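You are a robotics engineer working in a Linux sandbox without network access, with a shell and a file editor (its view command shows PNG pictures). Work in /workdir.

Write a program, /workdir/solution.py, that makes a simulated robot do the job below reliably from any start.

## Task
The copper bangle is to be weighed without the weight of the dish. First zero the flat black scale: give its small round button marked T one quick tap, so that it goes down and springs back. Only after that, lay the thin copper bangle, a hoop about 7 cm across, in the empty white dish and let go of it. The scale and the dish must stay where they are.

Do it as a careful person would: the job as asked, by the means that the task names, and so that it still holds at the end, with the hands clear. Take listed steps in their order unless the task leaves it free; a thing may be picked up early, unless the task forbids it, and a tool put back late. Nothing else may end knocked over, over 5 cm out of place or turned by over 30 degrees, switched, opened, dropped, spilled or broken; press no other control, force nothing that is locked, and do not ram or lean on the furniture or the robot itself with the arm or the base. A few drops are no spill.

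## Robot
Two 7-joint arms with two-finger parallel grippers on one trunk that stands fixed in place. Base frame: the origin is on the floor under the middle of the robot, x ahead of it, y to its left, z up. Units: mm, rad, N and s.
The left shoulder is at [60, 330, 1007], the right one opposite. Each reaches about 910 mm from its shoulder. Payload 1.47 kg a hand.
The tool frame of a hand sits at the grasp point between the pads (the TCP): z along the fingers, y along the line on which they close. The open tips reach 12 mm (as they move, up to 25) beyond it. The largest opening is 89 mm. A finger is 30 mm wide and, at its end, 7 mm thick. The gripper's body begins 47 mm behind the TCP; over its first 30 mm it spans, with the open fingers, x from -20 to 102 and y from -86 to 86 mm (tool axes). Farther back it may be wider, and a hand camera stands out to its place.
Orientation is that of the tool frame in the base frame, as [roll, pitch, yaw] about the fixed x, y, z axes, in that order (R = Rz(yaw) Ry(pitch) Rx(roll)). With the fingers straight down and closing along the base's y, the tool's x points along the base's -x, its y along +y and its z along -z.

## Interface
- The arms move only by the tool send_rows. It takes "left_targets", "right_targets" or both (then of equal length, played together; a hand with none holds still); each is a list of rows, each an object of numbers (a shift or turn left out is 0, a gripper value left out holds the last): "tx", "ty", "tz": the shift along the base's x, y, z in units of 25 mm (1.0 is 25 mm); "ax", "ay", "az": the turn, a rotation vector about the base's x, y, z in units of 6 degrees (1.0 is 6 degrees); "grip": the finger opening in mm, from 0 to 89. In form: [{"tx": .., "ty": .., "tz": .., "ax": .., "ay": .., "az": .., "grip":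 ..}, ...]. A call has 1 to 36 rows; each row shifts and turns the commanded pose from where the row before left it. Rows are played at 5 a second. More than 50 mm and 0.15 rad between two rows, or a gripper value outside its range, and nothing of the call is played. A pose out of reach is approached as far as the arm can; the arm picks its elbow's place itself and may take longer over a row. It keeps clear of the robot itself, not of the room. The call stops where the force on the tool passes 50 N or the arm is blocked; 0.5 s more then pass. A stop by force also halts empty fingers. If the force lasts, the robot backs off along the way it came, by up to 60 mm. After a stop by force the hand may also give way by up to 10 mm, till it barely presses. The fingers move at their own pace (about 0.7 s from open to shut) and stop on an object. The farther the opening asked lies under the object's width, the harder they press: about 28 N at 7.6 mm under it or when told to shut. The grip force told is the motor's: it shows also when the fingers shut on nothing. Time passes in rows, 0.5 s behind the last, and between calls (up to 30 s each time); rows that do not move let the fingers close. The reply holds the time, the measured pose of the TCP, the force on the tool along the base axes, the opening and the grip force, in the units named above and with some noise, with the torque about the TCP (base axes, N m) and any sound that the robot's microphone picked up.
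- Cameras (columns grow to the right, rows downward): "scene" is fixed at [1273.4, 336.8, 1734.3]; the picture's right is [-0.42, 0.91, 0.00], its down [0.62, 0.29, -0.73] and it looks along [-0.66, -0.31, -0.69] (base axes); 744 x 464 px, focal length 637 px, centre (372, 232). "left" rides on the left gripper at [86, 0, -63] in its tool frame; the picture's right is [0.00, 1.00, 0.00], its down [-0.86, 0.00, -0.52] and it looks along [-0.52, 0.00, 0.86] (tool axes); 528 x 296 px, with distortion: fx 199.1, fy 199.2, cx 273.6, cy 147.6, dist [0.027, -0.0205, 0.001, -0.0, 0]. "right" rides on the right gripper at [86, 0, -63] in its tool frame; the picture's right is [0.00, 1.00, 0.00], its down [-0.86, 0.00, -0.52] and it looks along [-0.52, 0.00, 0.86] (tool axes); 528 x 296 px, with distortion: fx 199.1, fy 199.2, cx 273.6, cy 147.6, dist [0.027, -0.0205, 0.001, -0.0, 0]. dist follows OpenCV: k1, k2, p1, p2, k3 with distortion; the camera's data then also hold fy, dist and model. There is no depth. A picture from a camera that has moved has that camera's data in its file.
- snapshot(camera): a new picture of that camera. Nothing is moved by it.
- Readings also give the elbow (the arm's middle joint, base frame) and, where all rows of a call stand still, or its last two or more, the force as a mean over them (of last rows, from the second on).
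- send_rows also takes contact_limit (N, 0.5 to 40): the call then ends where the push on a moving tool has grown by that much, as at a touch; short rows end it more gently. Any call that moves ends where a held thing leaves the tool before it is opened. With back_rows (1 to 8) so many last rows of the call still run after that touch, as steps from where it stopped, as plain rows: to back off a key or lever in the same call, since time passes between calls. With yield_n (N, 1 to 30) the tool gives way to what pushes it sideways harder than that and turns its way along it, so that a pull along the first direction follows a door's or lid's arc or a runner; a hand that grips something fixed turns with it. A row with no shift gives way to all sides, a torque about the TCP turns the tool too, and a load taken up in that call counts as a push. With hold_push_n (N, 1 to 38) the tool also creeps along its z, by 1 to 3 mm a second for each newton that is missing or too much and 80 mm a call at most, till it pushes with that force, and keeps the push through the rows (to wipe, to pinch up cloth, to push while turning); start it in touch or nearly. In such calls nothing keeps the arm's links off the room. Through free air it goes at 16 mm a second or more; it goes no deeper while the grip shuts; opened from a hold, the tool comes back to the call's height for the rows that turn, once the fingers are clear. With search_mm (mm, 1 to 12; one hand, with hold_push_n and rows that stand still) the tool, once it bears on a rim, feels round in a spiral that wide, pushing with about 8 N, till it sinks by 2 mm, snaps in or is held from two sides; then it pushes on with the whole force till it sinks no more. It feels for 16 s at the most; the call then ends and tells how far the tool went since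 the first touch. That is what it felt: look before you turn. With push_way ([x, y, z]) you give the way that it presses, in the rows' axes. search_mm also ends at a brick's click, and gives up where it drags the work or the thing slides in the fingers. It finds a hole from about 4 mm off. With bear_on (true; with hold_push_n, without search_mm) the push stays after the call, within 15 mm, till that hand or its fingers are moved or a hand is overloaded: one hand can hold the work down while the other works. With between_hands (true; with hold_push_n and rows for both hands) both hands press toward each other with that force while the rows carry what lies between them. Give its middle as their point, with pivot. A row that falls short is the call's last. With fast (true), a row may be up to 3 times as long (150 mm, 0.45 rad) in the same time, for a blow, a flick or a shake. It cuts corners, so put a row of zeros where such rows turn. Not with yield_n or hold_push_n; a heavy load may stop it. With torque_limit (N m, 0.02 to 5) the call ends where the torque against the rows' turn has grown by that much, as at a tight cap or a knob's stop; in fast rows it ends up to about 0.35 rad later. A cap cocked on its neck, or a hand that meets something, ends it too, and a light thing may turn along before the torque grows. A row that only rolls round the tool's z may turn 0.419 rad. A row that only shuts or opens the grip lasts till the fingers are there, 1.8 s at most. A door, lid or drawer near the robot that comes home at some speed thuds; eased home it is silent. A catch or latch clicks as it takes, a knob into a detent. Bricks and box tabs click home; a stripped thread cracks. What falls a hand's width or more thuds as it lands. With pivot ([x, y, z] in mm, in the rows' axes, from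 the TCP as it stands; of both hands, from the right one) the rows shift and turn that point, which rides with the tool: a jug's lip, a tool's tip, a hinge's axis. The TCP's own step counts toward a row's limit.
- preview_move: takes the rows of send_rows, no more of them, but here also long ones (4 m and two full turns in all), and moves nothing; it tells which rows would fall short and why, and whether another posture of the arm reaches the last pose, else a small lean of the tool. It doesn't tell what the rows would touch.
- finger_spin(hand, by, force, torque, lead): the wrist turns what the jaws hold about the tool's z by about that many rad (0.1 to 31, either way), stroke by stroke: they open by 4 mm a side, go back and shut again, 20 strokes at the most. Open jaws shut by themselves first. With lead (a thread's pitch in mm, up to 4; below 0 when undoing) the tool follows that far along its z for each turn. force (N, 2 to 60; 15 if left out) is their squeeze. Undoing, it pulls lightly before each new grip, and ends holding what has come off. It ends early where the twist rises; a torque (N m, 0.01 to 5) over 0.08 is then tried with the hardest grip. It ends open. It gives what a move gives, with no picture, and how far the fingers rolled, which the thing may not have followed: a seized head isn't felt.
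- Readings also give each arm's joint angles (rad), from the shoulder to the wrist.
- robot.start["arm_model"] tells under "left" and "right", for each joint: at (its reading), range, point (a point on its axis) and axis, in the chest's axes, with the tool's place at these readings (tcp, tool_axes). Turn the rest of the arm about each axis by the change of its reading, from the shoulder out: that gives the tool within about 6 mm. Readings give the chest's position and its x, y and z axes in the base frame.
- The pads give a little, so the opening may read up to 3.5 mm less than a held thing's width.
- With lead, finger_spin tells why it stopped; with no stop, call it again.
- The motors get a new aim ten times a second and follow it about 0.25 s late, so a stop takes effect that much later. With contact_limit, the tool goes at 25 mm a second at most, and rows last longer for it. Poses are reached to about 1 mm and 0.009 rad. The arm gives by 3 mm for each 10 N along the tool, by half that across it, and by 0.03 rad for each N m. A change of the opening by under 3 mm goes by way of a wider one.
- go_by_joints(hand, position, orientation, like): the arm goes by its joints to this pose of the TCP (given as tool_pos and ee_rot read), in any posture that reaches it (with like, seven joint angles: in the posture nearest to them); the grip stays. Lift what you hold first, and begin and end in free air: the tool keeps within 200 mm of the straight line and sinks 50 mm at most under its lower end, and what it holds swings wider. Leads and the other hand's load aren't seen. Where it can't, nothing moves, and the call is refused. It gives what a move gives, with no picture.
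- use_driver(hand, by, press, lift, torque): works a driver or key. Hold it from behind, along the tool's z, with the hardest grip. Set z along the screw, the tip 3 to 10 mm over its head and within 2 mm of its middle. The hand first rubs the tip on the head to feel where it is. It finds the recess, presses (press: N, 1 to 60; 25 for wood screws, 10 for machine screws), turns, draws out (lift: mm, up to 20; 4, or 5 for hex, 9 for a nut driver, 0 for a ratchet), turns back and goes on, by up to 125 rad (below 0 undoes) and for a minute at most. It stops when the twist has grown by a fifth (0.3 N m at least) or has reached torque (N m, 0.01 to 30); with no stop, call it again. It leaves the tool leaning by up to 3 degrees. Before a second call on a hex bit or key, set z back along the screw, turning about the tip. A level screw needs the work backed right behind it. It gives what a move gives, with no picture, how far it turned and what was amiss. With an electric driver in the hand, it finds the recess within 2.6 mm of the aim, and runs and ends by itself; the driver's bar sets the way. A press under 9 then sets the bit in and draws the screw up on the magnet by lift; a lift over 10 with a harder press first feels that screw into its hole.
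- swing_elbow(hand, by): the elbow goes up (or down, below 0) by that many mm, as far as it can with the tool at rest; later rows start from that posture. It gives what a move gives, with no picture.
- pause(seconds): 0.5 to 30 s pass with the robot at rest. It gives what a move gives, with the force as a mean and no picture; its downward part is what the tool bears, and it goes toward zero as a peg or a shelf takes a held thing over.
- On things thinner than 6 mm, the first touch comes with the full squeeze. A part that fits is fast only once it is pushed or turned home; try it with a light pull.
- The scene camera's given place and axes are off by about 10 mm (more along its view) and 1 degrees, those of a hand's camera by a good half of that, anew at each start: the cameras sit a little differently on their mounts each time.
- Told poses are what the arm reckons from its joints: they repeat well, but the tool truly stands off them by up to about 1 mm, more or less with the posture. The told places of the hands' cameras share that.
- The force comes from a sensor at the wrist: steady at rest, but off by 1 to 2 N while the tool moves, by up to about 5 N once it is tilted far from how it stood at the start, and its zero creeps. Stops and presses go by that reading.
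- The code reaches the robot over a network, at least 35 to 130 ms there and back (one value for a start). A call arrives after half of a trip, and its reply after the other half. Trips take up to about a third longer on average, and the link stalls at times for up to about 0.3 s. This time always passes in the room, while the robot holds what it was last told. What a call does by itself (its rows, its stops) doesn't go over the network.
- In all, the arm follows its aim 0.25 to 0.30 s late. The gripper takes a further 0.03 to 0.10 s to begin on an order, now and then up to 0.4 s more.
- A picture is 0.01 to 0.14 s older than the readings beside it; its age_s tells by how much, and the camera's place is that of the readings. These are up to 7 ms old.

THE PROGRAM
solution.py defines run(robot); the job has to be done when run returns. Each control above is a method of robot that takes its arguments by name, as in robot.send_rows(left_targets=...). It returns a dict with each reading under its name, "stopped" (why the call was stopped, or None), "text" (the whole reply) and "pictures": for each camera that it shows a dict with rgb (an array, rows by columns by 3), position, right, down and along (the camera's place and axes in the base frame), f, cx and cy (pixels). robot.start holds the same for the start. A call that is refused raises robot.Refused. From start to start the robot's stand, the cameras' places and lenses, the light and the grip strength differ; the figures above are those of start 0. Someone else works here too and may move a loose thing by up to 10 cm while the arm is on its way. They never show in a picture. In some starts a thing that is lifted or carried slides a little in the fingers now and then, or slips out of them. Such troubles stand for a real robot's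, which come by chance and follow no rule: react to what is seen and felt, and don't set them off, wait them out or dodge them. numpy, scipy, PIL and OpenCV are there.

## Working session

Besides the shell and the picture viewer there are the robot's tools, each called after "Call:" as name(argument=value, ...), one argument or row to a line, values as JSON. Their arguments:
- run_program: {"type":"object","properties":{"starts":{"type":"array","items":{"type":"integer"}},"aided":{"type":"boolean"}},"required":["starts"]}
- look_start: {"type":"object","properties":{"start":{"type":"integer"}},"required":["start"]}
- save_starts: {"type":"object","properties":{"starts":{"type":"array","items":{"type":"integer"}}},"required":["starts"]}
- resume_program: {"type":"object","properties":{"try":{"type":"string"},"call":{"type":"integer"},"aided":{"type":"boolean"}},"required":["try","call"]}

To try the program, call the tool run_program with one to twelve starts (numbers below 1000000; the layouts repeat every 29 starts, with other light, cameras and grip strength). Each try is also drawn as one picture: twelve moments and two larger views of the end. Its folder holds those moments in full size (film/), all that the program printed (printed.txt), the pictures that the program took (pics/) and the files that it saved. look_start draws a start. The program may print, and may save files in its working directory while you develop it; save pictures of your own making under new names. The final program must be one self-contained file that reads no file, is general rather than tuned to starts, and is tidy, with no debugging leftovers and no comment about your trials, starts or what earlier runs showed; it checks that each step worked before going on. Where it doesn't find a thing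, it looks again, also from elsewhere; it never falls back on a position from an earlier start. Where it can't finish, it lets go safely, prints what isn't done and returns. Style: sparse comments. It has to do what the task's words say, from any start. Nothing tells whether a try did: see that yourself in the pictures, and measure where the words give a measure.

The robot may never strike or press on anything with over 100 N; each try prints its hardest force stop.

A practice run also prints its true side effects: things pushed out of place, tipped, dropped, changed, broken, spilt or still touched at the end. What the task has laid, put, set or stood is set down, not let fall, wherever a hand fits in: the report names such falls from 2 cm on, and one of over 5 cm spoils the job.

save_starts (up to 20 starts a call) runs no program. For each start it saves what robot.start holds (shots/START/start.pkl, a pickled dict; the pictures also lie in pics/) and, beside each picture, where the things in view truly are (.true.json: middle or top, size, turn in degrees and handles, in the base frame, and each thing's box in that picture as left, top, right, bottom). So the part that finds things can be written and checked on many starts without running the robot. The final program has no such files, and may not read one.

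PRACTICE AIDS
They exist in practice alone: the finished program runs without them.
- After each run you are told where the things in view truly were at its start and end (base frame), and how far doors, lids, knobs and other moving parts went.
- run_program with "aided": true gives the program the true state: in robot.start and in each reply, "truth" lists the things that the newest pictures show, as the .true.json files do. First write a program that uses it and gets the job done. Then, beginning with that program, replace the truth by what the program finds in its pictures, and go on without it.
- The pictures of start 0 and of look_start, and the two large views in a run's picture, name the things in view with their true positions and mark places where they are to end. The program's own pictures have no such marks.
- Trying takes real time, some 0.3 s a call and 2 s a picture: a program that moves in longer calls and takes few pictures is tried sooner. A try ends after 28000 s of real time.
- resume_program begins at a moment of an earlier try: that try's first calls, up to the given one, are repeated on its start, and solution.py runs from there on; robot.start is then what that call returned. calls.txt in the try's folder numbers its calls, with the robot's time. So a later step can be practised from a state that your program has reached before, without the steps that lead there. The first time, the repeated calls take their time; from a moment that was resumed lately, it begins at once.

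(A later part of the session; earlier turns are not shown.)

Call:
run_program(
  starts=[1040,2141,3242,4343,5444,6545,7646,8747,9848,10949],
)

```text
start 1040: the program ran to its end; ended at 88 s after 56 calls; force stops 0; side effects: none; picture: runs/010_start1040/film.png
truly, at the start (base frame, mm): bench scale tare button middle [584.0, -225.0, 769.0], slid to -0.0 (shut 0.0, open 2.0); copper bangle middle [597.0, 250.0, 756.0], turned -90.0 degrees; trinket dish top [698.0, -170.0, 775.0], turned -90.0 degrees; bench scale middle [670.0, -170.0, 759.0], turned -90.0 degrees; trinket dish middle [698.0, -170.0, 779.0], turned -90.0 degrees; turquoise shell pendant middle [580.0, 132.0, 757.0], turned -90.0 degrees; malachite sun pendant middle [585.0, 78.0, 758.0], turned -90.0 degrees; green stone pendant middle [581.0, 185.0, 759.0], turned -90.0 degrees; dolphin charm middle [586.0, 153.0, 756.0], turned -90.0 degrees; lapis sun pendant middle [585.0, 23.0, 758.0], turned -90.0 degrees; linen liner middle [602.0, 150.0, 753.0], turned -90.0 degrees; seahorse charm middle [609.0, 158.0, 758.0], turned -90.0 degrees; linen liner middle [602.0, 48.0, 754.0], turned -90.0 degrees; copper sun charm middle [616.0, 135.0, 758.0], turned -90.0 degrees; fish bead middle [626.0, 112.0, 757.0], turned -90.0 degrees; lapis pendant middle [622.0, 182.0, 758.0], turned -90.0 degrees
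truly, at the end (base frame, mm): bench scale tare button middle [584.0, -225.0, 769.0], slid to -0.0 (shut 0.0, open 2.0); copper bangle middle [699.0, -170.0, 777.0], turned 23.0 degrees; trinket dish top [697.0, -169.0, 775.0], turned -90.0 degrees; bench scale middle [670.0, -170.0, 759.0], turned -90.0 degrees; trinket dish middle [697.0, -169.0, 779.0], turned -90.0 degrees; beaded ring earring middle [583.0, 405.0, 752.0], turned -90.0 degrees; beaded ring earring middle [584.0, 378.0, 752.0], turned -90.0 degrees; fluted hoop earring middle [586.0, 460.0, 751.0], turned -90.0 degrees; fluted hoop earring middle [588.0, 491.0, 751.0], turned -90.0 degrees; wire heart earring middle [634.0, 368.0, 753.0], turned -90.0 degrees; wire heart earring middle [633.0, 403.0, 752.0], turned -90.0 degrees; rose quartz earring middle [643.0, 455.0, 754.0], turned -90.0 degrees; linen liner middle [601.0, 252.0, 754.0], turned -90.0 degrees; rose quartz earring middle [636.0, 508.0, 754.0], turned -90.0 degrees; copper sun necklace middle [691.0, 334.0, 753.0], turned -90.0 degrees; green stone pendant middle [581.0, 185.0, 759.0], turned -90.0 degrees
truly, parts that move: bench scale tare button slides from 0 (shut) to 2 (open) mm: -0 at the start, -0 to -0 on the way, -0 at the end
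The scale is zeroed and the bangle lies in the dish.

start 2141: the program ran to its end; ended at 90 s after 56 calls; force stops 0; side effects: none; picture: runs/010_start2141/film.png
truly, at the start (base frame, mm): bench scale tare button middle [584.0, -225.0, 769.0], slid to -0.0 (shut 0.0, open 2.0); copper bangle middle [597.0, 250.0, 756.0], turned -90.0 degrees; trinket dish top [698.0, -170.0, 775.0], turned -90.0 degrees; bench scale middle [670.0, -170.0, 759.0], turned -90.0 degrees; trinket dish middle [698.0, -170.0, 779.0], turned -90.0 degrees; green stone pendant middle [581.0, 185.0, 759.0], turned -90.0 degrees; drop charm middle [577.0, 163.0, 756.0], turned -90.0 degrees; turquoise shell pendant middle [580.0, 132.0, 757.0], turned -90.0 degrees; dolphin charm middle [586.0, 153.0, 756.0], turned -90.0 degrees; shell charm middle [602.0, 148.0, 756.0], turned -90.0 degrees; linen liner middle [602.0, 150.0, 753.0], turned -90.0 degrees; seahorse charm middle [609.0, 158.0, 758.0], turned -90.0 degrees; malachite sun pendant middle [585.0, 78.0, 758.0], turned -90.0 degrees; lapis pendant middle [622.0, 182.0, 758.0], turned -90.0 degrees; linen liner middle [602.0, 252.0, 754.0], turned -90.0 degrees; copper sun charm middle [616.0, 135.0, 758.0], turned -90.0 degrees
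truly, at the end (base frame, mm): bench scale tare button middle [584.0, -225.0, 769.0], slid to -0.0 (shut 0.0, open 2.0); copper bangle middle [700.0, -171.0, 777.0], turned 24.0 degrees; trinket dish top [698.0, -170.0, 775.0], turned -90.0 degrees; bench scale middle [670.0, -170.0, 759.0], turned -90.0 degrees; trinket dish middle [698.0, -170.0, 779.0], turned -90.0 degrees; beaded ring earring middle [584.0, 378.0, 752.0], turned -90.0 degrees; linen liner middle [602.0, 252.0, 754.0], turned -90.0 degrees; copper sun necklace middle [691.0, 334.0, 753.0], turned -90.0 degrees; green stone pendant middle [581.0, 185.0, 759.0], turned -90.0 degrees; drop charm middle [577.0, 163.0, 756.0], turned -90.0 degrees; wide plain copper ring middle [677.0, 251.0, 765.0], turned -90.0 degrees; lapis pendant middle [622.0, 182.0, 758.0], turned -90.0 degrees; dolphin charm middle [586.0, 153.0, 756.0], turned -90.0 degrees; seahorse charm middle [609.0, 158.0, 758.0], turned -90.0 degrees; turquoise shell pendant middle [580.0, 132.0, 757.0], turned -90.0 degrees; linen liner middle [602.0, 150.0, 753.0], turned -90.0 degrees
truly, parts that move: bench scale tare button slides from 0 (shut) to 2 (open) mm: -0 at the start, -0 to -0 on the way, -0 at the end
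The scale is zeroed and the bangle lies in the dish.

start 3242: the program ran to its end; ended at 87 s after 56 calls; force stops 0; side effects: none; picture: runs/010_start3242/film.png
truly, at the start (base frame, mm): bench scale tare button middle [534.0, -225.0, 769.0], slid to -0.0 (shut 0.0, open 2.0); copper bangle middle [547.0, 250.0, 756.0], turned -90.0 degrees; trinket dish top [648.0, -170.0, 775.0], turned -90.0 degrees; bench scale middle [620.0, -170.0, 759.0], turned -90.0 degrees; trinket dish middle [648.0, -170.0, 779.0], turned -90.0 degrees; turquoise shell pendant middle [530.0, 132.0, 757.0], turned -90.0 degrees; green stone pendant middle [531.0, 185.0, 759.0], turned -90.0 degrees; dolphin charm middle [536.0, 153.0, 756.0], turned -90.0 degrees; malachite sun pendant middle [535.0, 78.0, 758.0], turned -90.0 degrees; shell charm middle [552.0, 148.0, 756.0], turned -90.0 degrees; seahorse charm middle [559.0, 158.0, 758.0], turned -90.0 degrees; linen liner middle [552.0, 150.0, 753.0], turned -90.0 degrees; copper sun charm middle [566.0, 135.0, 758.0], turned -90.0 degrees; fish bead middle [576.0, 112.0, 757.0], turned -90.0 degrees; lapis pendant middle [572.0, 182.0, 758.0], turned -90.0 degrees; linen liner middle [552.0, 48.0, 754.0], turned -90.0 degrees
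truly, at the end (base frame, mm): bench scale tare button middle [534.0, -225.0, 769.0], slid to -0.0 (shut 0.0, open 2.0); copper bangle middle [650.0, -170.0, 777.0], turned 16.0 degrees; trinket dish top [648.0, -170.0, 775.0], turned -90.0 degrees; bench scale middle [620.0, -170.0, 759.0], turned -90.0 degrees; trinket dish middle [648.0, -170.0, 779.0], turned -90.0 degrees; beaded ring earring middle [533.0, 405.0, 752.0], turned -90.0 degrees; beaded ring earring middle [534.0, 378.0, 752.0], turned -90.0 degrees; fluted hoop earring middle [536.0, 460.0, 751.0], turned -90.0 degrees; fluted hoop earring middle [538.0, 491.0, 751.0], turned -90.0 degrees; wire heart earring middle [584.0, 368.0, 753.0], turned -90.0 degrees; wire heart earring middle [583.0, 403.0, 752.0], turned -90.0 degrees; rose quartz earring middle [593.0, 455.0, 754.0], turned -90.0 degrees; linen liner middle [551.0, 252.0, 754.0], turned -90.0 degrees; rose quartz earring middle [586.0, 508.0, 754.0], turned -90.0 degrees; copper sun necklace middle [641.0, 334.0, 753.0], turned -90.0 degrees; oval hoop earring middle [638.0, 378.0, 752.0], turned -90.0 degrees
truly, parts that move: bench scale tare button slides from 0 (shut) to 2 (open) mm: -0 at the start, -0 to -0 on the way, -0 at the end
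The scale is zeroed and the bangle lies in the dish.

start 4343: the program ran to its end; ended at 92 s after 56 calls; force stops 0; side effects: none; picture: runs/010_start4343/film.png
truly, at the start (base frame, mm): bench scale tare button middle [584.0, -225.0, 769.0], slid to -0.0 (shut 0.0, open 2.0); copper bangle middle [597.0, 250.0, 756.0], turned -90.0 degrees; trinket dish top [698.0, -170.0, 775.0], turned -90.0 degrees; bench scale middle [670.0, -170.0, 759.0], turned -90.0 degrees; trinket dish middle [698.0, -170.0, 779.0], turned -90.0 degrees; green stone pendant middle [581.0, 185.0, 759.0], turned -90.0 degrees; drop charm middle [577.0, 163.0, 756.0], turned -90.0 degrees; turquoise shell pendant middle [580.0, 132.0, 757.0], turned -90.0 degrees; dolphin charm middle [586.0, 153.0, 756.0], turned -90.0 degrees; shell charm middle [602.0, 148.0, 756.0], turned -90.0 degrees; linen liner middle [602.0, 150.0, 753.0], turned -90.0 degrees; seahorse charm middle [609.0, 158.0, 758.0], turned -90.0 degrees; malachite sun pendant middle [585.0, 78.0, 758.0], turned -90.0 degrees; lapis pendant middle [622.0, 182.0, 758.0], turned -90.0 degrees; copper sun charm middle [616.0, 135.0, 758.0], turned -90.0 degrees; linen liner middle [602.0, 252.0, 754.0], turned -90.0 degrees
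truly, at the end (base frame, mm): bench scale tare button middle [584.0, -225.0, 769.0], slid to -0.0 (shut 0.0, open 2.0); copper bangle middle [700.0, -171.0, 777.0], turned 25.0 degrees; trinket dish top [698.0, -170.0, 775.0], turned -90.0 degrees; bench scale middle [670.0, -170.0, 759.0], turned -90.0 degrees; trinket dish middle [698.0, -170.0, 779.0], turned -90.0 degrees; beaded ring earring middle [584.0, 378.0, 752.0], turned -90.0 degrees; linen liner middle [601.0, 252.0, 754.0], turned -90.0 degrees; copper sun necklace middle [691.0, 334.0, 753.0], turned -90.0 degrees; green stone pendant middle [581.0, 185.0, 759.0], turned -90.0 degrees; drop charm middle [577.0, 163.0, 756.0], turned -90.0 degrees; wide plain copper ring middle [677.0, 251.0, 765.0], turned -90.0 degrees; lapis pendant middle [622.0, 182.0, 758.0], turned -90.0 degrees; dolphin charm middle [586.0, 153.0, 756.0], turned -90.0 degrees; seahorse charm middle [609.0, 158.0, 758.0], turned -90.0 degrees; turquoise shell pendant middle [580.0, 132.0, 757.0], turned -90.0 degrees; linen liner middle [602.0, 150.0, 753.0], turned -90.0 degrees
truly, parts that move: bench scale tare button slides from 0 (shut) to 2 (open) mm: -0 at the start, -0 to -0 on the way, -0 at the end
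The scale is zeroed and the bangle lies in the dish.

start 5444: the program ran to its end; ended at 93 s after 56 calls; force stops 0; side effects: none; picture: runs/010_start5444/film.png
truly, at the start (base frame, mm): bench scale tare button middle [534.0, -225.0, 769.0], slid to -0.0 (shut 0.0, open 2.0); copper bangle middle [547.0, 250.0, 756.0], turned -90.0 degrees; trinket dish top [648.0, -170.0, 775.0], turned -90.0 degrees; bench scale middle [620.0, -170.0, 759.0], turned -90.0 degrees; trinket dish middle [648.0, -170.0, 779.0], turned -90.0 degrees; jewellery brush middle [790.0, -240.0, 767.0], turned -90.0 degrees; turquoise wrapped pendant middle [772.0, -323.0, 754.0], turned -90.0 degrees; turquoise shell pendant middle [530.0, 132.0, 757.0], turned -90.0 degrees; drop charm middle [527.0, 163.0, 756.0], turned -90.0 degrees; green stone pendant middle [531.0, 185.0, 759.0], turned -90.0 degrees; dolphin charm middle [536.0, 153.0, 756.0], turned -90.0 degrees; malachite sun pendant middle [535.0, 78.0, 758.0], turned -90.0 degrees; shell charm middle [552.0, 148.0, 756.0], turned -90.0 degrees; seahorse charm middle [559.0, 158.0, 758.0], turned -90.0 degrees; linen liner middle [552.0, 150.0, 753.0], turned -90.0 degrees; copper sun charm middle [566.0, 135.0, 758.0], turned -90.0 degrees
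truly, at the end (base frame, mm): bench scale tare button middle [534.0, -225.0, 769.0], slid to -0.0 (shut 0.0, open 2.0); copper bangle middle [650.0, -170.0, 777.0], turned 23.0 degrees; trinket dish top [647.0, -169.0, 775.0], turned -90.0 degrees; bench scale middle [620.0, -170.0, 759.0], turned -90.0 degrees; trinket dish middle [647.0, -169.0, 779.0], turned -90.0 degrees; beaded ring earring middle [533.0, 405.0, 752.0], turned -90.0 degrees; beaded ring earring middle [534.0, 378.0, 752.0], turned -90.0 degrees; fluted hoop earring middle [536.0, 460.0, 751.0], turned -90.0 degrees; wire heart earring middle [584.0, 368.0, 753.0], turned -90.0 degrees; linen liner middle [552.0, 253.0, 754.0], turned -90.0 degrees; copper sun necklace middle [641.0, 334.0, 753.0], turned -90.0 degrees; green stone pendant middle [531.0, 185.0, 759.0], turned -90.0 degrees; wide plain copper ring middle [627.0, 251.0, 765.0], turned -90.0 degrees; drop charm middle [527.0, 163.0, 756.0], turned -90.0 degrees; lapis pendant middle [572.0, 182.0, 758.0], turned -90.0 degrees; garnet stone charm middle [592.0, 193.0, 757.0], turned -90.0 degrees
truly, parts that move: bench scale tare button slides from 0 (shut) to 2 (open) mm: -0 at the start, -0 to -0 on the way, -0 at the end
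The scale is zeroed and the bangle lies in the dish.

start 6545: the program ran to its end; ended at 87 s after 56 calls; force stops 0; side effects: none; picture: runs/010_start6545/film.png
truly, at the start (base frame, mm): bench scale tare button middle [584.0, -225.0, 769.0], slid to -0.0 (shut 0.0, open 2.0); copper bangle middle [597.0, 250.0, 756.0], turned -90.0 degrees; trinket dish top [698.0, -170.0, 775.0], turned -90.0 degrees; bench scale middle [670.0, -170.0, 759.0], turned -90.0 degrees; trinket dish middle [698.0, -170.0, 779.0], turned -90.0 degrees; turquoise shell pendant middle [580.0, 132.0, 757.0], turned -90.0 degrees; malachite sun pendant middle [585.0, 78.0, 758.0], turned -90.0 degrees; dolphin charm middle [586.0, 153.0, 756.0], turned -90.0 degrees; green stone pendant middle [581.0, 185.0, 759.0], turned -90.0 degrees; shell charm middle [602.0, 148.0, 756.0], turned -90.0 degrees; linen liner middle [602.0, 150.0, 753.0], turned -90.0 degrees; lapis sun pendant middle [585.0, 23.0, 758.0], turned -90.0 degrees; seahorse charm middle [609.0, 158.0, 758.0], turned -90.0 degrees; copper sun charm middle [616.0, 135.0, 758.0], turned -90.0 degrees; linen liner middle [602.0, 48.0, 754.0], turned -90.0 degrees; fish bead middle [626.0, 112.0, 757.0], turned -90.0 degrees
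truly, at the end (base frame, mm): bench scale tare button middle [584.0, -225.0, 769.0], slid to -0.0 (shut 0.0, open 2.0); copper bangle middle [701.0, -171.0, 777.0], turned 23.0 degrees; trinket dish top [699.0, -170.0, 775.0], turned -90.0 degrees; bench scale middle [670.0, -170.0, 759.0], turned -90.0 degrees; trinket dish middle [699.0, -170.0, 779.0], turned -90.0 degrees; beaded ring earring middle [583.0, 405.0, 752.0], turned -90.0 degrees; beaded ring earring middle [584.0, 378.0, 752.0], turned -90.0 degrees; fluted hoop earring middle [586.0, 460.0, 751.0], turned -90.0 degrees; fluted hoop earring middle [588.0, 491.0, 751.0], turned -90.0 degrees; wire heart earring middle [634.0, 368.0, 753.0], turned -90.0 degrees; wire heart earring middle [633.0, 403.0, 752.0], turned -90.0 degrees; rose quartz earring middle [643.0, 455.0, 754.0], turned -90.0 degrees; linen liner middle [603.0, 253.0, 754.0], turned -90.0 degrees; rose quartz earring middle [636.0, 508.0, 754.0], turned -90.0 degrees; copper sun necklace middle [691.0, 334.0, 753.0], turned -90.0 degrees; green stone pendant middle [581.0, 185.0, 759.0], turned -90.0 degrees
truly, parts that move: bench scale tare button slides from 0 (shut) to 2 (open) mm: -0 at the start, -0 to -0 on the way, -0 at the end
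The scale is zeroed and the bangle lies in the dish.

start 7646: the program ran to its end; ended at 87 s after 57 calls; force stops 0; side effects: none; picture: runs/010_start7646/film.png
truly, at the start (base frame, mm): bench scale tare button middle [534.0, -225.0, 769.0], slid to -0.0 (shut 0.0, open 2.0); copper bangle middle [547.0, 250.0, 756.0], turned -90.0 degrees; trinket dish top [648.0, -170.0, 775.0], turned -90.0 degrees; bench scale middle [620.0, -170.0, 759.0], turned -90.0 degrees; trinket dish middle [648.0, -170.0, 779.0], turned -90.0 degrees; turquoise shell pendant middle [530.0, 132.0, 757.0], turned -90.0 degrees; drop charm middle [527.0, 163.0, 756.0], turned -90.0 degrees; green stone pendant middle [531.0, 185.0, 759.0], turned -90.0 degrees; dolphin charm middle [536.0, 153.0, 756.0], turned -90.0 degrees; malachite sun pendant middle [535.0, 78.0, 758.0], turned -90.0 degrees; shell charm middle [552.0, 148.0, 756.0], turned -90.0 degrees; linen liner middle [552.0, 150.0, 753.0], turned -90.0 degrees; seahorse charm middle [559.0, 158.0, 758.0], turned -90.0 degrees; copper sun charm middle [566.0, 135.0, 758.0], turned -90.0 degrees; lapis pendant middle [572.0, 182.0, 758.0], turned -90.0 degrees; fish bead middle [576.0, 112.0, 757.0], turned -90.0 degrees
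truly, at the end (base frame, mm): bench scale tare button middle [534.0, -225.0, 769.0], slid to -0.0 (shut 0.0, open 2.0); copper bangle middle [649.0, -170.0, 777.0], turned 24.0 degrees; trinket dish top [647.0, -169.0, 775.0], turned -90.0 degrees; bench scale middle [620.0, -170.0, 759.0], turned -90.0 degrees; trinket dish middle [647.0, -169.0, 779.0], turned -90.0 degrees; beaded ring earring middle [533.0, 405.0, 752.0], turned -90.0 degrees; beaded ring earring middle [534.0, 378.0, 752.0], turned -90.0 degrees; fluted hoop earring middle [536.0, 460.0, 751.0], turned -90.0 degrees; fluted hoop earring middle [538.0, 491.0, 751.0], turned -90.0 degrees; wire heart earring middle [583.0, 403.0, 752.0], turned -90.0 degrees; wire heart earring middle [584.0, 368.0, 753.0], turned -90.0 degrees; rose quartz earring middle [593.0, 455.0, 754.0], turned -90.0 degrees; linen liner middle [552.0, 252.0, 754.0], turned -90.0 degrees; rose quartz earring middle [586.0, 508.0, 754.0], turned -90.0 degrees; copper sun necklace middle [641.0, 334.0, 753.0], turned -90.0 degrees; oval hoop earring middle [638.0, 378.0, 752.0], turned -90.0 degrees
truly, parts that move: bench scale tare button slides from 0 (shut) to 2 (open) mm: -0 at the start, -0 to -0 on the way, -0 at the end
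The scale is zeroed and the bangle lies in the dish.

start 8747: the program ran to its end; ended at 94 s after 56 calls; force stops 0; side effects: none; picture: runs/010_start8747/film.png
truly, at the start (base frame, mm): bench scale tare button middle [584.0, -225.0, 769.0], slid to -0.0 (shut 0.0, open 2.0); copper bangle middle [597.0, 250.0, 756.0], turned -90.0 degrees; trinket dish top [698.0, -170.0, 775.0], turned -90.0 degrees; bench scale middle [670.0, -170.0, 759.0], turned -90.0 degrees; trinket dish middle [698.0, -170.0, 779.0], turned -90.0 degrees; green stone pendant middle [581.0, 185.0, 759.0], turned -90.0 degrees; turquoise shell pendant middle [580.0, 132.0, 757.0], turned -90.0 degrees; dolphin charm middle [586.0, 153.0, 756.0], turned -90.0 degrees; linen liner middle [602.0, 150.0, 753.0], turned -90.0 degrees; seahorse charm middle [609.0, 158.0, 758.0], turned -90.0 degrees; malachite sun pendant middle [585.0, 78.0, 758.0], turned -90.0 degrees; copper sun charm middle [616.0, 135.0, 758.0], turned -90.0 degrees; lapis pendant middle [622.0, 182.0, 758.0], turned -90.0 degrees; linen liner middle [602.0, 252.0, 754.0], turned -90.0 degrees; fish bead middle [626.0, 112.0, 757.0], turned -90.0 degrees; lapis sun pendant middle [585.0, 23.0, 758.0], turned -90.0 degrees
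truly, at the end (base frame, mm): bench scale tare button middle [584.0, -225.0, 769.0], slid to -0.0 (shut 0.0, open 2.0); copper bangle middle [697.0, -170.0, 777.0], turned 25.0 degrees; trinket dish top [696.0, -168.0, 775.0], turned -90.0 degrees; bench scale middle [670.0, -170.0, 759.0], turned -90.0 degrees; trinket dish middle [696.0, -168.0, 779.0], turned -90.0 degrees; beaded ring earring middle [583.0, 405.0, 752.0], turned -90.0 degrees; beaded ring earring middle [584.0, 378.0, 752.0], turned -90.0 degrees; fluted hoop earring middle [586.0, 460.0, 751.0], turned -90.0 degrees; fluted hoop earring middle [588.0, 491.0, 751.0], turned -90.0 degrees; wire heart earring middle [634.0, 368.0, 753.0], turned -90.0 degrees; wire heart earring middle [633.0, 403.0, 752.0], turned -90.0 degrees; rose quartz earring middle [643.0, 455.0, 754.0], turned -90.0 degrees; linen liner middle [602.0, 252.0, 754.0], turned -90.0 degrees; rose quartz earring middle [636.0, 508.0, 754.0], turned -90.0 degrees; copper sun necklace middle [691.0, 334.0, 753.0], turned -90.0 degrees; green stone pendant middle [581.0, 185.0, 759.0], turned -90.0 degrees
truly, parts that move: bench scale tare button slides from 0 (shut) to 2 (open) mm: -0 at the start, -0 to -0 on the way, -0 at the end
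The scale is zeroed and the bangle lies in the dish.

start 9848: the program ran to its end; ended at 93 s after 56 calls; force stops 0; side effects: none; picture: runs/010_start9848/film.png
truly, at the start (base frame, mm): bench scale tare button middle [534.0, -225.0, 769.0], slid to -0.0 (shut 0.0, open 2.0); copper bangle middle [547.0, 250.0, 756.0], turned -90.0 degrees; trinket dish top [648.0, -170.0, 775.0], turned -90.0 degrees; bench scale middle [620.0, -170.0, 759.0], turned -90.0 degrees; trinket dish middle [648.0, -170.0, 779.0], turned -90.0 degrees; green stone pendant middle [531.0, 185.0, 759.0], turned -90.0 degrees; drop charm middle [527.0, 163.0, 756.0], turned -90.0 degrees; turquoise shell pendant middle [530.0, 132.0, 757.0], turned -90.0 degrees; dolphin charm middle [536.0, 153.0, 756.0], turned -90.0 degrees; shell charm middle [552.0, 148.0, 756.0], turned -90.0 degrees; seahorse charm middle [559.0, 158.0, 758.0], turned -90.0 degrees; linen liner middle [552.0, 150.0, 753.0], turned -90.0 degrees; malachite sun pendant middle [535.0, 78.0, 758.0], turned -90.0 degrees; lapis pendant middle [572.0, 182.0, 758.0], turned -90.0 degrees; copper sun charm middle [566.0, 135.0, 758.0], turned -90.0 degrees; fish bead middle [576.0, 112.0, 757.0], turned -90.0 degrees
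truly, at the end (base frame, mm): bench scale tare button middle [534.0, -225.0, 769.0], slid to -0.0 (shut 0.0, open 2.0); copper bangle middle [649.0, -171.0, 777.0], turned 80.0 degrees; trinket dish top [648.0, -170.0, 775.0], turned -90.0 degrees; bench scale middle [620.0, -170.0, 759.0], turned -90.0 degrees; trinket dish middle [648.0, -170.0, 779.0], turned -90.0 degrees; beaded ring earring middle [533.0, 405.0, 752.0], turned -90.0 degrees; beaded ring earring middle [534.0, 378.0, 752.0], turned -90.0 degrees; wire heart earring middle [584.0, 368.0, 753.0], turned -90.0 degrees; linen liner middle [553.0, 252.0, 754.0], turned -90.0 degrees; copper sun necklace middle [641.0, 334.0, 753.0], turned -90.0 degrees; green stone pendant middle [531.0, 185.0, 759.0], turned -90.0 degrees; wide plain copper ring middle [627.0, 251.0, 765.0], turned -90.0 degrees; jasper copper ring middle [640.0, 275.0, 757.0], turned -90.0 degrees; drop charm middle [527.0, 163.0, 756.0], turned -90.0 degrees; lapis pendant middle [572.0, 182.0, 758.0], turned -90.0 degrees; dolphin charm middle [536.0, 153.0, 756.0], turned -90.0 degrees
truly, parts that move: bench scale tare button slides from 0 (shut) to 2 (open) mm: -0 at the start, -0 to -0 on the way, -0 at the end
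The scale is zeroed and the bangle lies in the dish.

start 10949: the program ran to its end; ended at 90 s after 56 calls; force stops 0; side effects: none; picture: runs/010_start10949/film.png
truly, at the start (base frame, mm): bench scale tare button middle [584.0, -175.0, 769.0], slid to -0.0 (shut 0.0, open 2.0); copper bangle middle [597.0, 300.0, 756.0], turned -90.0 degrees; trinket dish top [698.0, -120.0, 775.0], turned -90.0 degrees; bench scale middle [670.0, -120.0, 759.0], turned -90.0 degrees; trinket dish middle [698.0, -120.0, 779.0], turned -90.0 degrees; turquoise shell pendant middle [580.0, 182.0, 757.0], turned -90.0 degrees; drop charm middle [577.0, 213.0, 756.0], turned -90.0 degrees; green stone pendant middle [581.0, 235.0, 759.0], turned -90.0 degrees; dolphin charm middle [586.0, 203.0, 756.0], turned -90.0 degrees; malachite sun pendant middle [585.0, 128.0, 758.0], turned -90.0 degrees; shell charm middle [602.0, 198.0, 756.0], turned -90.0 degrees; linen liner middle [602.0, 200.0, 753.0], turned -90.0 degrees; seahorse charm middle [609.0, 208.0, 758.0], turned -90.0 degrees; copper sun charm middle [616.0, 185.0, 758.0], turned -90.0 degrees; lapis sun pendant middle [585.0, 73.0, 758.0], turned -90.0 degrees; lapis pendant middle [622.0, 232.0, 758.0], turned -90.0 degrees
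truly, at the end (base frame, mm): bench scale tare button middle [584.0, -175.0, 769.0], slid to -0.0 (shut 0.0, open 2.0); copper bangle middle [700.0, -121.0, 777.0], turned 25.0 degrees; trinket dish top [698.0, -120.0, 775.0], turned -90.0 degrees; bench scale middle [670.0, -120.0, 759.0], turned -90.0 degrees; trinket dish middle [698.0, -120.0, 779.0], turned -90.0 degrees; beaded ring earring middle [584.0, 428.0, 752.0], turned -90.0 degrees; beaded ring earring middle [583.0, 455.0, 752.0], turned -90.0 degrees; fluted hoop earring middle [586.0, 510.0, 751.0], turned -90.0 degrees; linen liner middle [603.0, 303.0, 754.0], turned -90.0 degrees; wire heart earring middle [634.0, 418.0, 753.0], turned -90.0 degrees; fluted hoop earring middle [588.0, 541.0, 751.0], turned -90.0 degrees; green stone pendant middle [581.0, 235.0, 759.0], turned -90.0 degrees; wire heart earring middle [633.0, 453.0, 752.0], turned -90.0 degrees; drop charm middle [577.0, 213.0, 756.0], turned -90.0 degrees; copper sun necklace middle [691.0, 384.0, 753.0], turned -90.0 degrees; rose quartz earring middle [643.0, 505.0, 754.0], turned -90.0 degrees
truly, parts that move: bench scale tare button slides from 0 (shut) to 2 (open) mm: -0 at the start, -0 to -0 on the way, -0 at the end
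The scale is zeroed and the bangle lies in the dish.
```

```bash
cd /workdir && cat build.sh && wc -l src/*.py && cat src/a_base.py src/b_find.py
```

```text
#!/bin/bash
cd /workdir
if [ "$1" = final ]; then cat src/[a-d]_*.py > solution.py; else cat src/[a-d]_*.py src/z_dev.py $@ > solution.py; fi
python3 -m py_compile solution.py && wc -l solution.py
  255 src/a_base.py
  145 src/b_find.py
   73 src/b_room.py
  166 src/c_hand.py
  223 src/d_job.py
   42 src/z_dev.py
  904 total
"""Tare the bench scale with one tap, then lay the copper bangle in its dish.

Lengths are in mm and angles in degrees unless a name says otherwise.
"""
from itertools import combinations, product

import cv2
import numpy as np
from scipy import ndimage
from scipy.optimize import least_squares
from scipy.spatial.transform import Rotation

UP = np.array([0.0, 0.0, 1.0])
FINGERS_DOWN = np.diag([-1.0, 1.0, -1.0])

# The things' own measures.
SCALE_HALF, SCALE_HEIGHT = (110.0, 85.0), 18.0
DISPLAY_AT, DISPLAY_HALF = -86.0, (12.0, 30.0)
ONE_DIGIT = 33.0
BUTTON_AT = np.array([-86.0, -55.0, 3.0])
RIM_AT = np.array([28.0, 0.0, 22.0])
DISH_RADIUS, DISH_FLAT, DISH_DEPTH = 52.0, 37.0, 15.0
HOOP_RADIUS, WIRE_RADIUS = 34.9, 3.0

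# The robot's measures.
SHOULDER = np.array([60.0, 330.0, 1007.0])
ARM_LENGTH, WRIST_OFFSET, HAND_LENGTH = 649.0, 76.0, 247.0
CAMERA_AT = np.array([86.0, 0.0, -63.0])
MOUNT_SLACK = np.array([5.0, 5.0, 5.0, 0.5, 0.5, 0.5])
TIP, FINGER_HALF_WIDTH, FINGER_THICKNESS = 24.5, 15.0, 7.0

PINCH_OPENING, RELEASE_OPENING = 20.0, 14.0
PINCH_INSET = 1.5
# Looks round a thing: the wrist's turn, the camera's slant and the fingers' lean.
SURVEY = ((270, 20, -5), (200, 15, -15), (130, 25, 10), (60, 15, -15))


def heading(angle):
    a = np.radians(angle)
    return np.stack([np.cos(a), np.sin(a), np.zeros_like(a)], axis=-1)


def bearing(vector):
    return np.degrees(np.arctan2(vector[1], vector[0]))


def yawed(angle):
    return Rotation.from_euler("z", angle, degrees=True).as_matrix()


def tilted(tilt):
    """Rotation by a level rotation vector, given by its x and y parts."""
    return Rotation.from_rotvec([tilt[0], tilt[1], 0.0], degrees=True).as_matrix()


def leaning(toward, angle):
    """The tilt that swings hanging fingers toward a bearing."""
    return angle * heading(toward - 90.0)[:2]


def grid(centre, half, step, z):
    """Level square of points; rows run along x and columns along y."""
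    ticks = np.arange(-half, half + step / 2, step)
    x, y = np.meshgrid(centre[0] + ticks, centre[1] + ticks, indexing="ij")
    return np.dstack([x, y, np.full_like(x, z)])


def blur(image, sigma):
    return cv2.GaussianBlur(image, (0, 0), sigma)


class View:
    """A picture with its camera; `mount` is that camera's shared correction."""

    def __init__(self, picture, mount=None):
        rgb = np.asarray(picture["rgb"], np.float32)
        self.grey = np.log(rgb.mean(axis=2) + 12)
        soft = np.log(blur(rgb, 0.6) + 14)
        self.red = soft[..., 0] - 0.75 * soft[..., 1] - 0.25 * soft[..., 2]
        self.open = np.ones(self.grey.shape, np.float32)
        self.told_position = np.asarray(picture["position"], float)
        axes = np.column_stack([picture[k] for k in ("right", "down", "along")])
        self.told_axes = Rotation.from_matrix(axes).as_matrix()
        self.focal = np.array([picture["f"], picture.get("fy") or picture["f"]])
        self.middle = np.array([picture["cx"], picture["cy"]]) - 0.5
        dist = picture.get("dist")
        self.dist = np.zeros(5) if dist is None else np.asarray(dist, float)
        self.mount = np.zeros(6) if mount is None else mount

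    def pose(self):
        turn = Rotation.from_rotvec(self.mount[3:], degrees=True).as_matrix()
        return self.told_position + self.told_axes @ self.mount[:3], self.told_axes @ turn

    def project(self, points):
        position, axes = self.pose()
        local = (points - position) @ axes
        x, y = np.moveaxis(local[..., :2] / np.maximum(local[..., 2:], 1.0), -1, 0)
        k1, k2, p1, p2, k3 = self.dist
        r = np.minimum(x * x + y * y, 3.0)
        gain = 1 + r * (k1 + r * (k2 + r * k3))
        flat = np.stack([x * gain + 2 * p1 * x * y + p2 * (r + 2 * x * x),
                         y * gain + 2 * p2 * x * y + p1 * (r + 2 * y * y)], axis=-1)
        return np.clip(self.middle + self.focal * flat, -9e3, 9e3)

    def local_rays(self, pixels):
        flat = ((pixels - self.middle) / self.focal).reshape(-1, 1, 2)
        flat = cv2.undistortPoints(flat, np.eye(3), self.dist).reshape(-1, 2)
        rays = np.column_stack([flat, np.ones(len(flat))])
        return rays / np.linalg.norm(rays, axis=1, keepdims=True)

    def read(self, image, pixels):
        return cv2.remap(image, pixels.astype(np.float32), None, cv2.INTER_LINEAR,
                         borderMode=cv2.BORDER_REPLICATE)

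    def shows(self, pixels):
        return cv2.remap(self.open, pixels.astype(np.float32), None, cv2.INTER_NEAREST) > 0

    def rectify(self, image, points):
        pixels = self.project(points)
        return self.read(image, pixels), self.shows(pixels)

    def pixel_size(self, points):
        position, axes = self.pose()
        return np.maximum((points - position) @ axes[:, 2], 10.0) / self.focal[0]

    def hide_fingers(self, tcp, tool, opening):
        tip = TIP - 12.5 * (opening / 89.0) ** 2
        gap = opening / 2
        for side in (-1, 1):
            corners = [(x, side * y, z) for x in (-17, 17) for y, z in
                       ((gap - 1, tip + 1), (gap + 9, tip + 1), (gap + 17, tip - 26),
                        (gap - 1, -45), (gap + 40, -45))]
            outline = self.project(tcp + np.array(corners) @ tool.T)
            cv2.fillConvexPoly(self.open, cv2.convexHull(outline.astype(np.int32)), 0)


def detail(view, points, fine, coarse):
    """Band-passed top view and where it is valid; the bands are in grid cells."""
    image, valid = view.rectify(view.grey, points)
    return blur(image, fine) - blur(image, coarse), valid


def track_corners(views, centre):
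    """Pixels of the same corners in all views, as corners x views x 2 (nan if lost)."""
    half, reach = 9, 22
    points = grid(centre, 170, 1.0, centre[2])
    tops = [detail(v, points, 0.9, 5) for v in views]
    tracks = []
    for first in (0, len(views) - 1):
        image, valid = tops[first]
        mask = ndimage.binary_erosion(valid, iterations=half)
        mask &= np.pad(np.ones(np.subtract(mask.shape, 2 * (half + reach)), bool), half + reach)
        corners = cv2.goodFeaturesToTrack(image, 160, 0.01, 8, mask=mask.astype(np.uint8), blockSize=7)
        for col, row in [] if corners is None else corners.reshape(-1, 2).astype(int):
            patch = image[row - half:row + half + 1, col - half:col + half + 1]
            track = np.full((len(views), 2), np.nan)
            for k, (other, shown) in enumerate(tops):
                span = half + reach
                area = other[row - span:row + span + 1, col - span:col + span + 1]
                match = cv2.matchTemplate(area, patch, cv2.TM_CCOEFF_NORMED)
                i, j = np.unravel_index(match.argmax(), match.shape)
                inside = 0 < i < 2 * reach and 0 < j < 2 * reach
                if inside and match[i, j] > 0.7 and shown[row + i - reach, col + j - reach]:
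                    shift = [i - reach + vertex(*match[i - 1:i + 2, j]),
                             j - reach + vertex(*match[i, j - 1:j + 2]), 0]
                    track[k] = views[k].project(points[row, col] + shift)
            if np.isfinite(track[:, 0]).sum() >= 3:
                tracks.append(track)
    return np.array(tracks).reshape(-1, len(views), 2)


def vertex(before, peak, after):
    """Offset of a parabola's top from its middle sample."""
    return np.clip(0.5 * (after - before) / np.maximum(2 * peak - before - after, 1e-6), -0.5, 0.5)


def calibrate(views, centre):
    """Correct a hand camera's mount so that its rays to the same corners meet."""
    tracks = track_corners(views, centre)
    if len(tracks) < 15:
        return False
    mount = views[0].mount
    seen = np.isfinite(tracks[..., 0])
    local = np.stack([v.local_rays(np.nan_to_num(tracks[:, k])) for k, v in enumerate(views)], axis=1)

    def misses(correction):
        mount[:] = correction
        positions, axes = map(np.array, zip(*[v.pose() for v in views]))
        rays = np.einsum("kij,nkj->nki", axes, local)
        across = (np.eye(3) - rays[..., :, None] * rays[..., None, :]) * seen[..., None, None]
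        meet = np.linalg.solve(across.sum(1) + 1e-9 * np.eye(3),
                               np.einsum("nkij,kj->ni", across, positions)[..., None])[..., 0]
        offsets = meet[:, None] - positions
        sideways = np.einsum("nkij,nkj->nki", across, offsets)
        return 200 * sideways / np.linalg.norm(offsets, axis=2, keepdims=True)

    def residuals(correction, keep):
        return np.r_[misses(correction)[keep].ravel(), correction / MOUNT_SLACK]

    keep = np.ones(len(tracks), bool)
    correction = mount.copy()
    for tolerance in (2.5, 1.2, 0.8):
        correction = least_squares(residuals, correction, args=(keep,), loss="soft_l1",
                                   f_scale=tolerance / 2).x
        keep = np.linalg.norm(misses(correction), axis=2).max(axis=1) < 1.5 * tolerance
    good = keep.sum() >= 15 and np.abs(correction[:3]).max() < 25
    mount[:] = correction if good else 0
    return good


def fit_outline(views, outline, guess, cue, reaches, slack):
    """Fit a 3D outline to the views; returns its parameters and the share of it that was found.

    `outline` maps parameters to points, outward directions and tangents. `cue` scores
    profiles read across the outline. `slack` tells how far each parameter may stray.
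    """
    guess = np.array(guess, float)
    params = guess.copy()
    step = 0.5
    for reach in reaches:
        points, outward, tangents = outline(params)
        offsets = np.arange(-reach - 6, reach + 6 + step / 2, step)
        marks, shown = [], 0
        for view in views:
            pixels = view.project(points)
            along = view.project(points + tangents) - pixels
            along /= np.maximum(np.linalg.norm(along, axis=1, keepdims=True), 1e-9)
            across = along[:, ::-1] * [1, -1]
            side = np.sum((view.project(points + outward) - pixels) * across, axis=1)
            across *= np.where(side < 0, -1, 1)[:, None] / view.pixel_size(points)[:, None]
            lines = pixels[:, None] + offsets[:, None] * across[:, None]
            score = cue(view, lines, step)[:, 12:-12] * view.shows(lines)[:, 12:-12]
            score = ndimage.uniform_filter1d(score, 3, axis=0, mode="nearest")
            near = 1 - 0.4 * (offsets[12:-12] / reach) ** 2
            best = np.clip((np.minimum(score, 3 + 0.1 * score) * near).argmax(axis=1), 1, score.shape[1] - 2)
            rows = np.arange(len(best))
            top = score[rows, best]
            shift = offsets[12 + best] + step * vertex(score[rows, best - 1], top, score[rows, best + 1])
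            visible = view.shows(pixels[None])[0]
            found = visible & (top > 1)
            shown += visible.sum()
            normal = across / np.sum(across ** 2, axis=1, keepdims=True)
            marks.append((view, found, (pixels + shift[:, None] * across)[found], normal[found]))

        def misses(p):
            moved = outline(p)[0]
            return np.concatenate([np.sum((v.project(moved[f]) - at) * n, axis=1) for v, f, at, n in marks])

        def residuals(p):
            miss, tolerance = misses(p), max(0.6, reach / 5)
            return np.r_[np.sign(miss) * tolerance * np.sqrt(np.log1p((miss / tolerance) ** 2)), (p - guess) / slack]

        params = least_squares(residuals, params, max_nfev=15).x
    least = 0.5 * len(points)
    return params, np.sum(np.abs(misses(params)) < 1.3) / max(shown, least)


def search_outline(views, shapes, votes, centre, half, heights, step):
    """Slide outlines through a box of space; yields the best (score, place, shape's index).

    `votes` tells for a top view and each outward direction how well a point there fits.
    """
    margin = int(max(np.abs(shape[0][:, :2]).max() for shape in shapes) / step) + 1
    layers = [grid(centre, half + margin * step, step, z) for z in heights]
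    normals = heading(np.arange(0.0, 360.0, 15.0))
    volume = np.array([sum(votes(v, points, step, normals) for v in views) for points in layers])
    size = len(layers[0]) - 2 * margin
    best = np.full((size, size), -1.0)
    choice = np.zeros((2, size, size), int)
    for index, (points, outward, _) in enumerate(shapes):
        score = np.zeros((len(heights), size, size), np.float32)
        for (x, y, z), k in zip(points, (outward @ normals.T).argmax(axis=1)):
            row, col = margin + round(x / step), margin + round(y / step)
            for layer, level in zip(score, np.abs(np.subtract.outer(heights + z, heights)).argmin(axis=1)):
                layer += volume[level, k, row:row + size, col:col + size]
        top = score.max(axis=0) / (len(points) * len(views))
        better = top > best
        best[better], choice[0, better], choice[1, better] = top[better], score.argmax(axis=0)[better], index
    rows, cols = np.nonzero(best == ndimage.maximum_filter(best, margin))
    for k in np.argsort(-best[rows, cols])[:3]:
        row, col = rows[k], cols[k]
        yield best[row, col], layers[choice[0, row, col]][row + margin, col + margin], choice[1, row, col]


def edge_votes(view, points, step, normals):
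    image, valid = view.rectify(blur(view.grey, 0.7), points)
    image = blur(image, 0.8)
    dx, dy = np.gradient(image, step)
    strength = np.hypot(dx, dy)
    along = np.array([dx * x + dy * y for x, y, _ in normals.tolist()]) / (strength + 1e-6)
    return -along ** 3 * np.tanh(strength * step / 0.15) * valid


def wire_votes(view, points, step, normals):
    image, valid = view.rectify(view.red, points)
    image = blur(image, 2.5 / step)
    xx, xy, yy = (cv2.Sobel(image, cv2.CV_32F, *order) / (2 * step) ** 2 for order in ((0, 2), (1, 1), (2, 0)))
    bends = [xx * (x * x) + xy * (2 * x * y) + yy * (y * y) for x, y, _ in normals.tolist()]
    return np.tanh(np.array(bends) / -0.0015) * valid


def light_inside(view, lines, step):
    grey = view.read(view.grey, lines)
    return -ndimage.gaussian_filter1d(grey, 0.8 / step, axis=1, order=1) / step / 0.07


def copper_line(view, lines, step):
    red = ndimage.gaussian_filter1d(view.read(view.red, lines), 0.6 / step, axis=1)
    gap = int(4 / step)
    return (red - np.maximum(np.roll(red, gap, axis=1), np.roll(red, -gap, axis=1))) / 0.05


def circle(centre, tilt, radius, count=96):
    angles = np.arange(count) * 360.0 / count
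    turn = tilted(tilt)
    outward = heading(angles) @ turn.T
    return centre + radius * outward, outward, heading(angles + 90) @ turn.T


def rectangle(middle, half, corner, light_side):
    """Points, directions away from the light side and tangents of four straight edges."""
    parts = []
    for k in range(4):
        normal, tangent = heading(90.0 * k), heading(90.0 * k + 90)
        length = half[1 - k % 2] - corner
        along = np.linspace(-length, length, int(np.sqrt(length) * 3))[:, None]
        points = middle + half[k % 2] * normal + along * tangent
        parts.append(np.broadcast_arrays(points, light_side * normal, tangent))
    return np.concatenate(parts, axis=1)


SCALE_EDGES = np.concatenate([rectangle(np.zeros(3), SCALE_HALF, 20, -1),
                              rectangle(np.array([DISPLAY_AT, 0, 0]), DISPLAY_HALF, 2, 1)], axis=1)


def on_scale(scale, local):
    """A scale is the middle of its top and its yaw: four numbers."""
    return scale[:3] + np.asarray(local, float) @ yawed(scale[3]).T


def search_scale(views, centre, half, heights, yaws, step):
    shapes = [SCALE_EDGES[:, ::2] @ yawed(yaw).T for yaw in yaws]
    return [(score, np.r_[place, yaws[k]]) for score, place, k in
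            search_outline(views, shapes, edge_votes, centre, half, heights, step)]


def fit_scale(views, guess, reaches=(12, 8, 5, 3), slack=(40, 40, 40, 15), mount=None):
    """Given the mount of the views' camera, this corrects that too."""
    def outline(p):
        if mount is not None:
            mount[:] = p[4:]
        return on_scale(p, SCALE_EDGES[0]), *SCALE_EDGES[1:] @ yawed(p[3]).T

    if mount is not None:
        guess, slack = np.r_[guess, mount], np.r_[slack, MOUNT_SLACK]
    scale, support = fit_outline(views, outline, guess, light_inside, reaches, np.array(slack, float))
    return scale[:4], support


def search_hoop(views, centre, half, heights, tilts=((0, 0),)):
    """A hoop is its centre and its tilt: five numbers."""
    shapes = [circle(np.zeros(3), tilt, HOOP_RADIUS, 48) for tilt in tilts]
    return [(score, np.r_[place, tilts[k]]) for score, place, k in
            search_outline(views, shapes, wire_votes, centre, half, heights, 2.0)]


def fit_hoop(views, guess, reaches=(6, 4, 2.5, 2), slack=(20, 20, 20, 20, 20)):
    return fit_outline(views, lambda p: circle(p[:3], p[3:], HOOP_RADIUS), guess,
                       copper_line, reaches, np.array(slack, float))


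def locate_dish(views, near, half):
    """The centre of the dish's rim, whose height is that of `near`, and the share of it found."""
    rim = circle(np.zeros(3), (0, 0), DISH_RADIUS, 48)
    _, guess, _ = next(search_outline(views, [rim], edge_votes, near, half, near[2:], 2.5))
    return fit_outline(views, lambda p: circle(p, (0, 0), DISH_RADIUS), guess,
                       light_inside, (6, 4, 2), np.array([30.0, 30.0, 1.0]))


def text_length(view, scale):
    """Length of the text on the display, or None where it can't be made out."""
    step = 0.5
    x, y = np.meshgrid(np.arange(-7, 7, step), np.arange(-27, 27, step), indexing="ij")
    image, valid = view.rectify(view.grey, on_scale(scale, np.dstack([x + DISPLAY_AT, y, 0 * x])))
    ink = cv2.morphologyEx(blur(image, 1.0), cv2.MORPH_BLACKHAT, np.ones((1, 25), np.uint8)).mean(axis=0)
    if not valid.all() or ink.max() < 0.06:
        return None
    return np.ptp(np.nonzero(ink > 0.4 * ink.max())[0]) * step


def find_button(views, scale):
    """The top of the button, by its pale T, or None."""
    near = on_scale(scale, BUTTON_AT)
    points = grid(near, 25, 0.5, near[2])
    tops = [detail(v, points, 5, 12) for v in views]
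    mark = sum(np.minimum(image, 0.25) * valid for image, valid in tops) / len(views)
    mark[np.linalg.norm(points - near, axis=2) > 10] = 0
    if mark.max() < 0.04:
        return None
    return points[mark > 0.7 * mark.max()].mean(axis=0)
```

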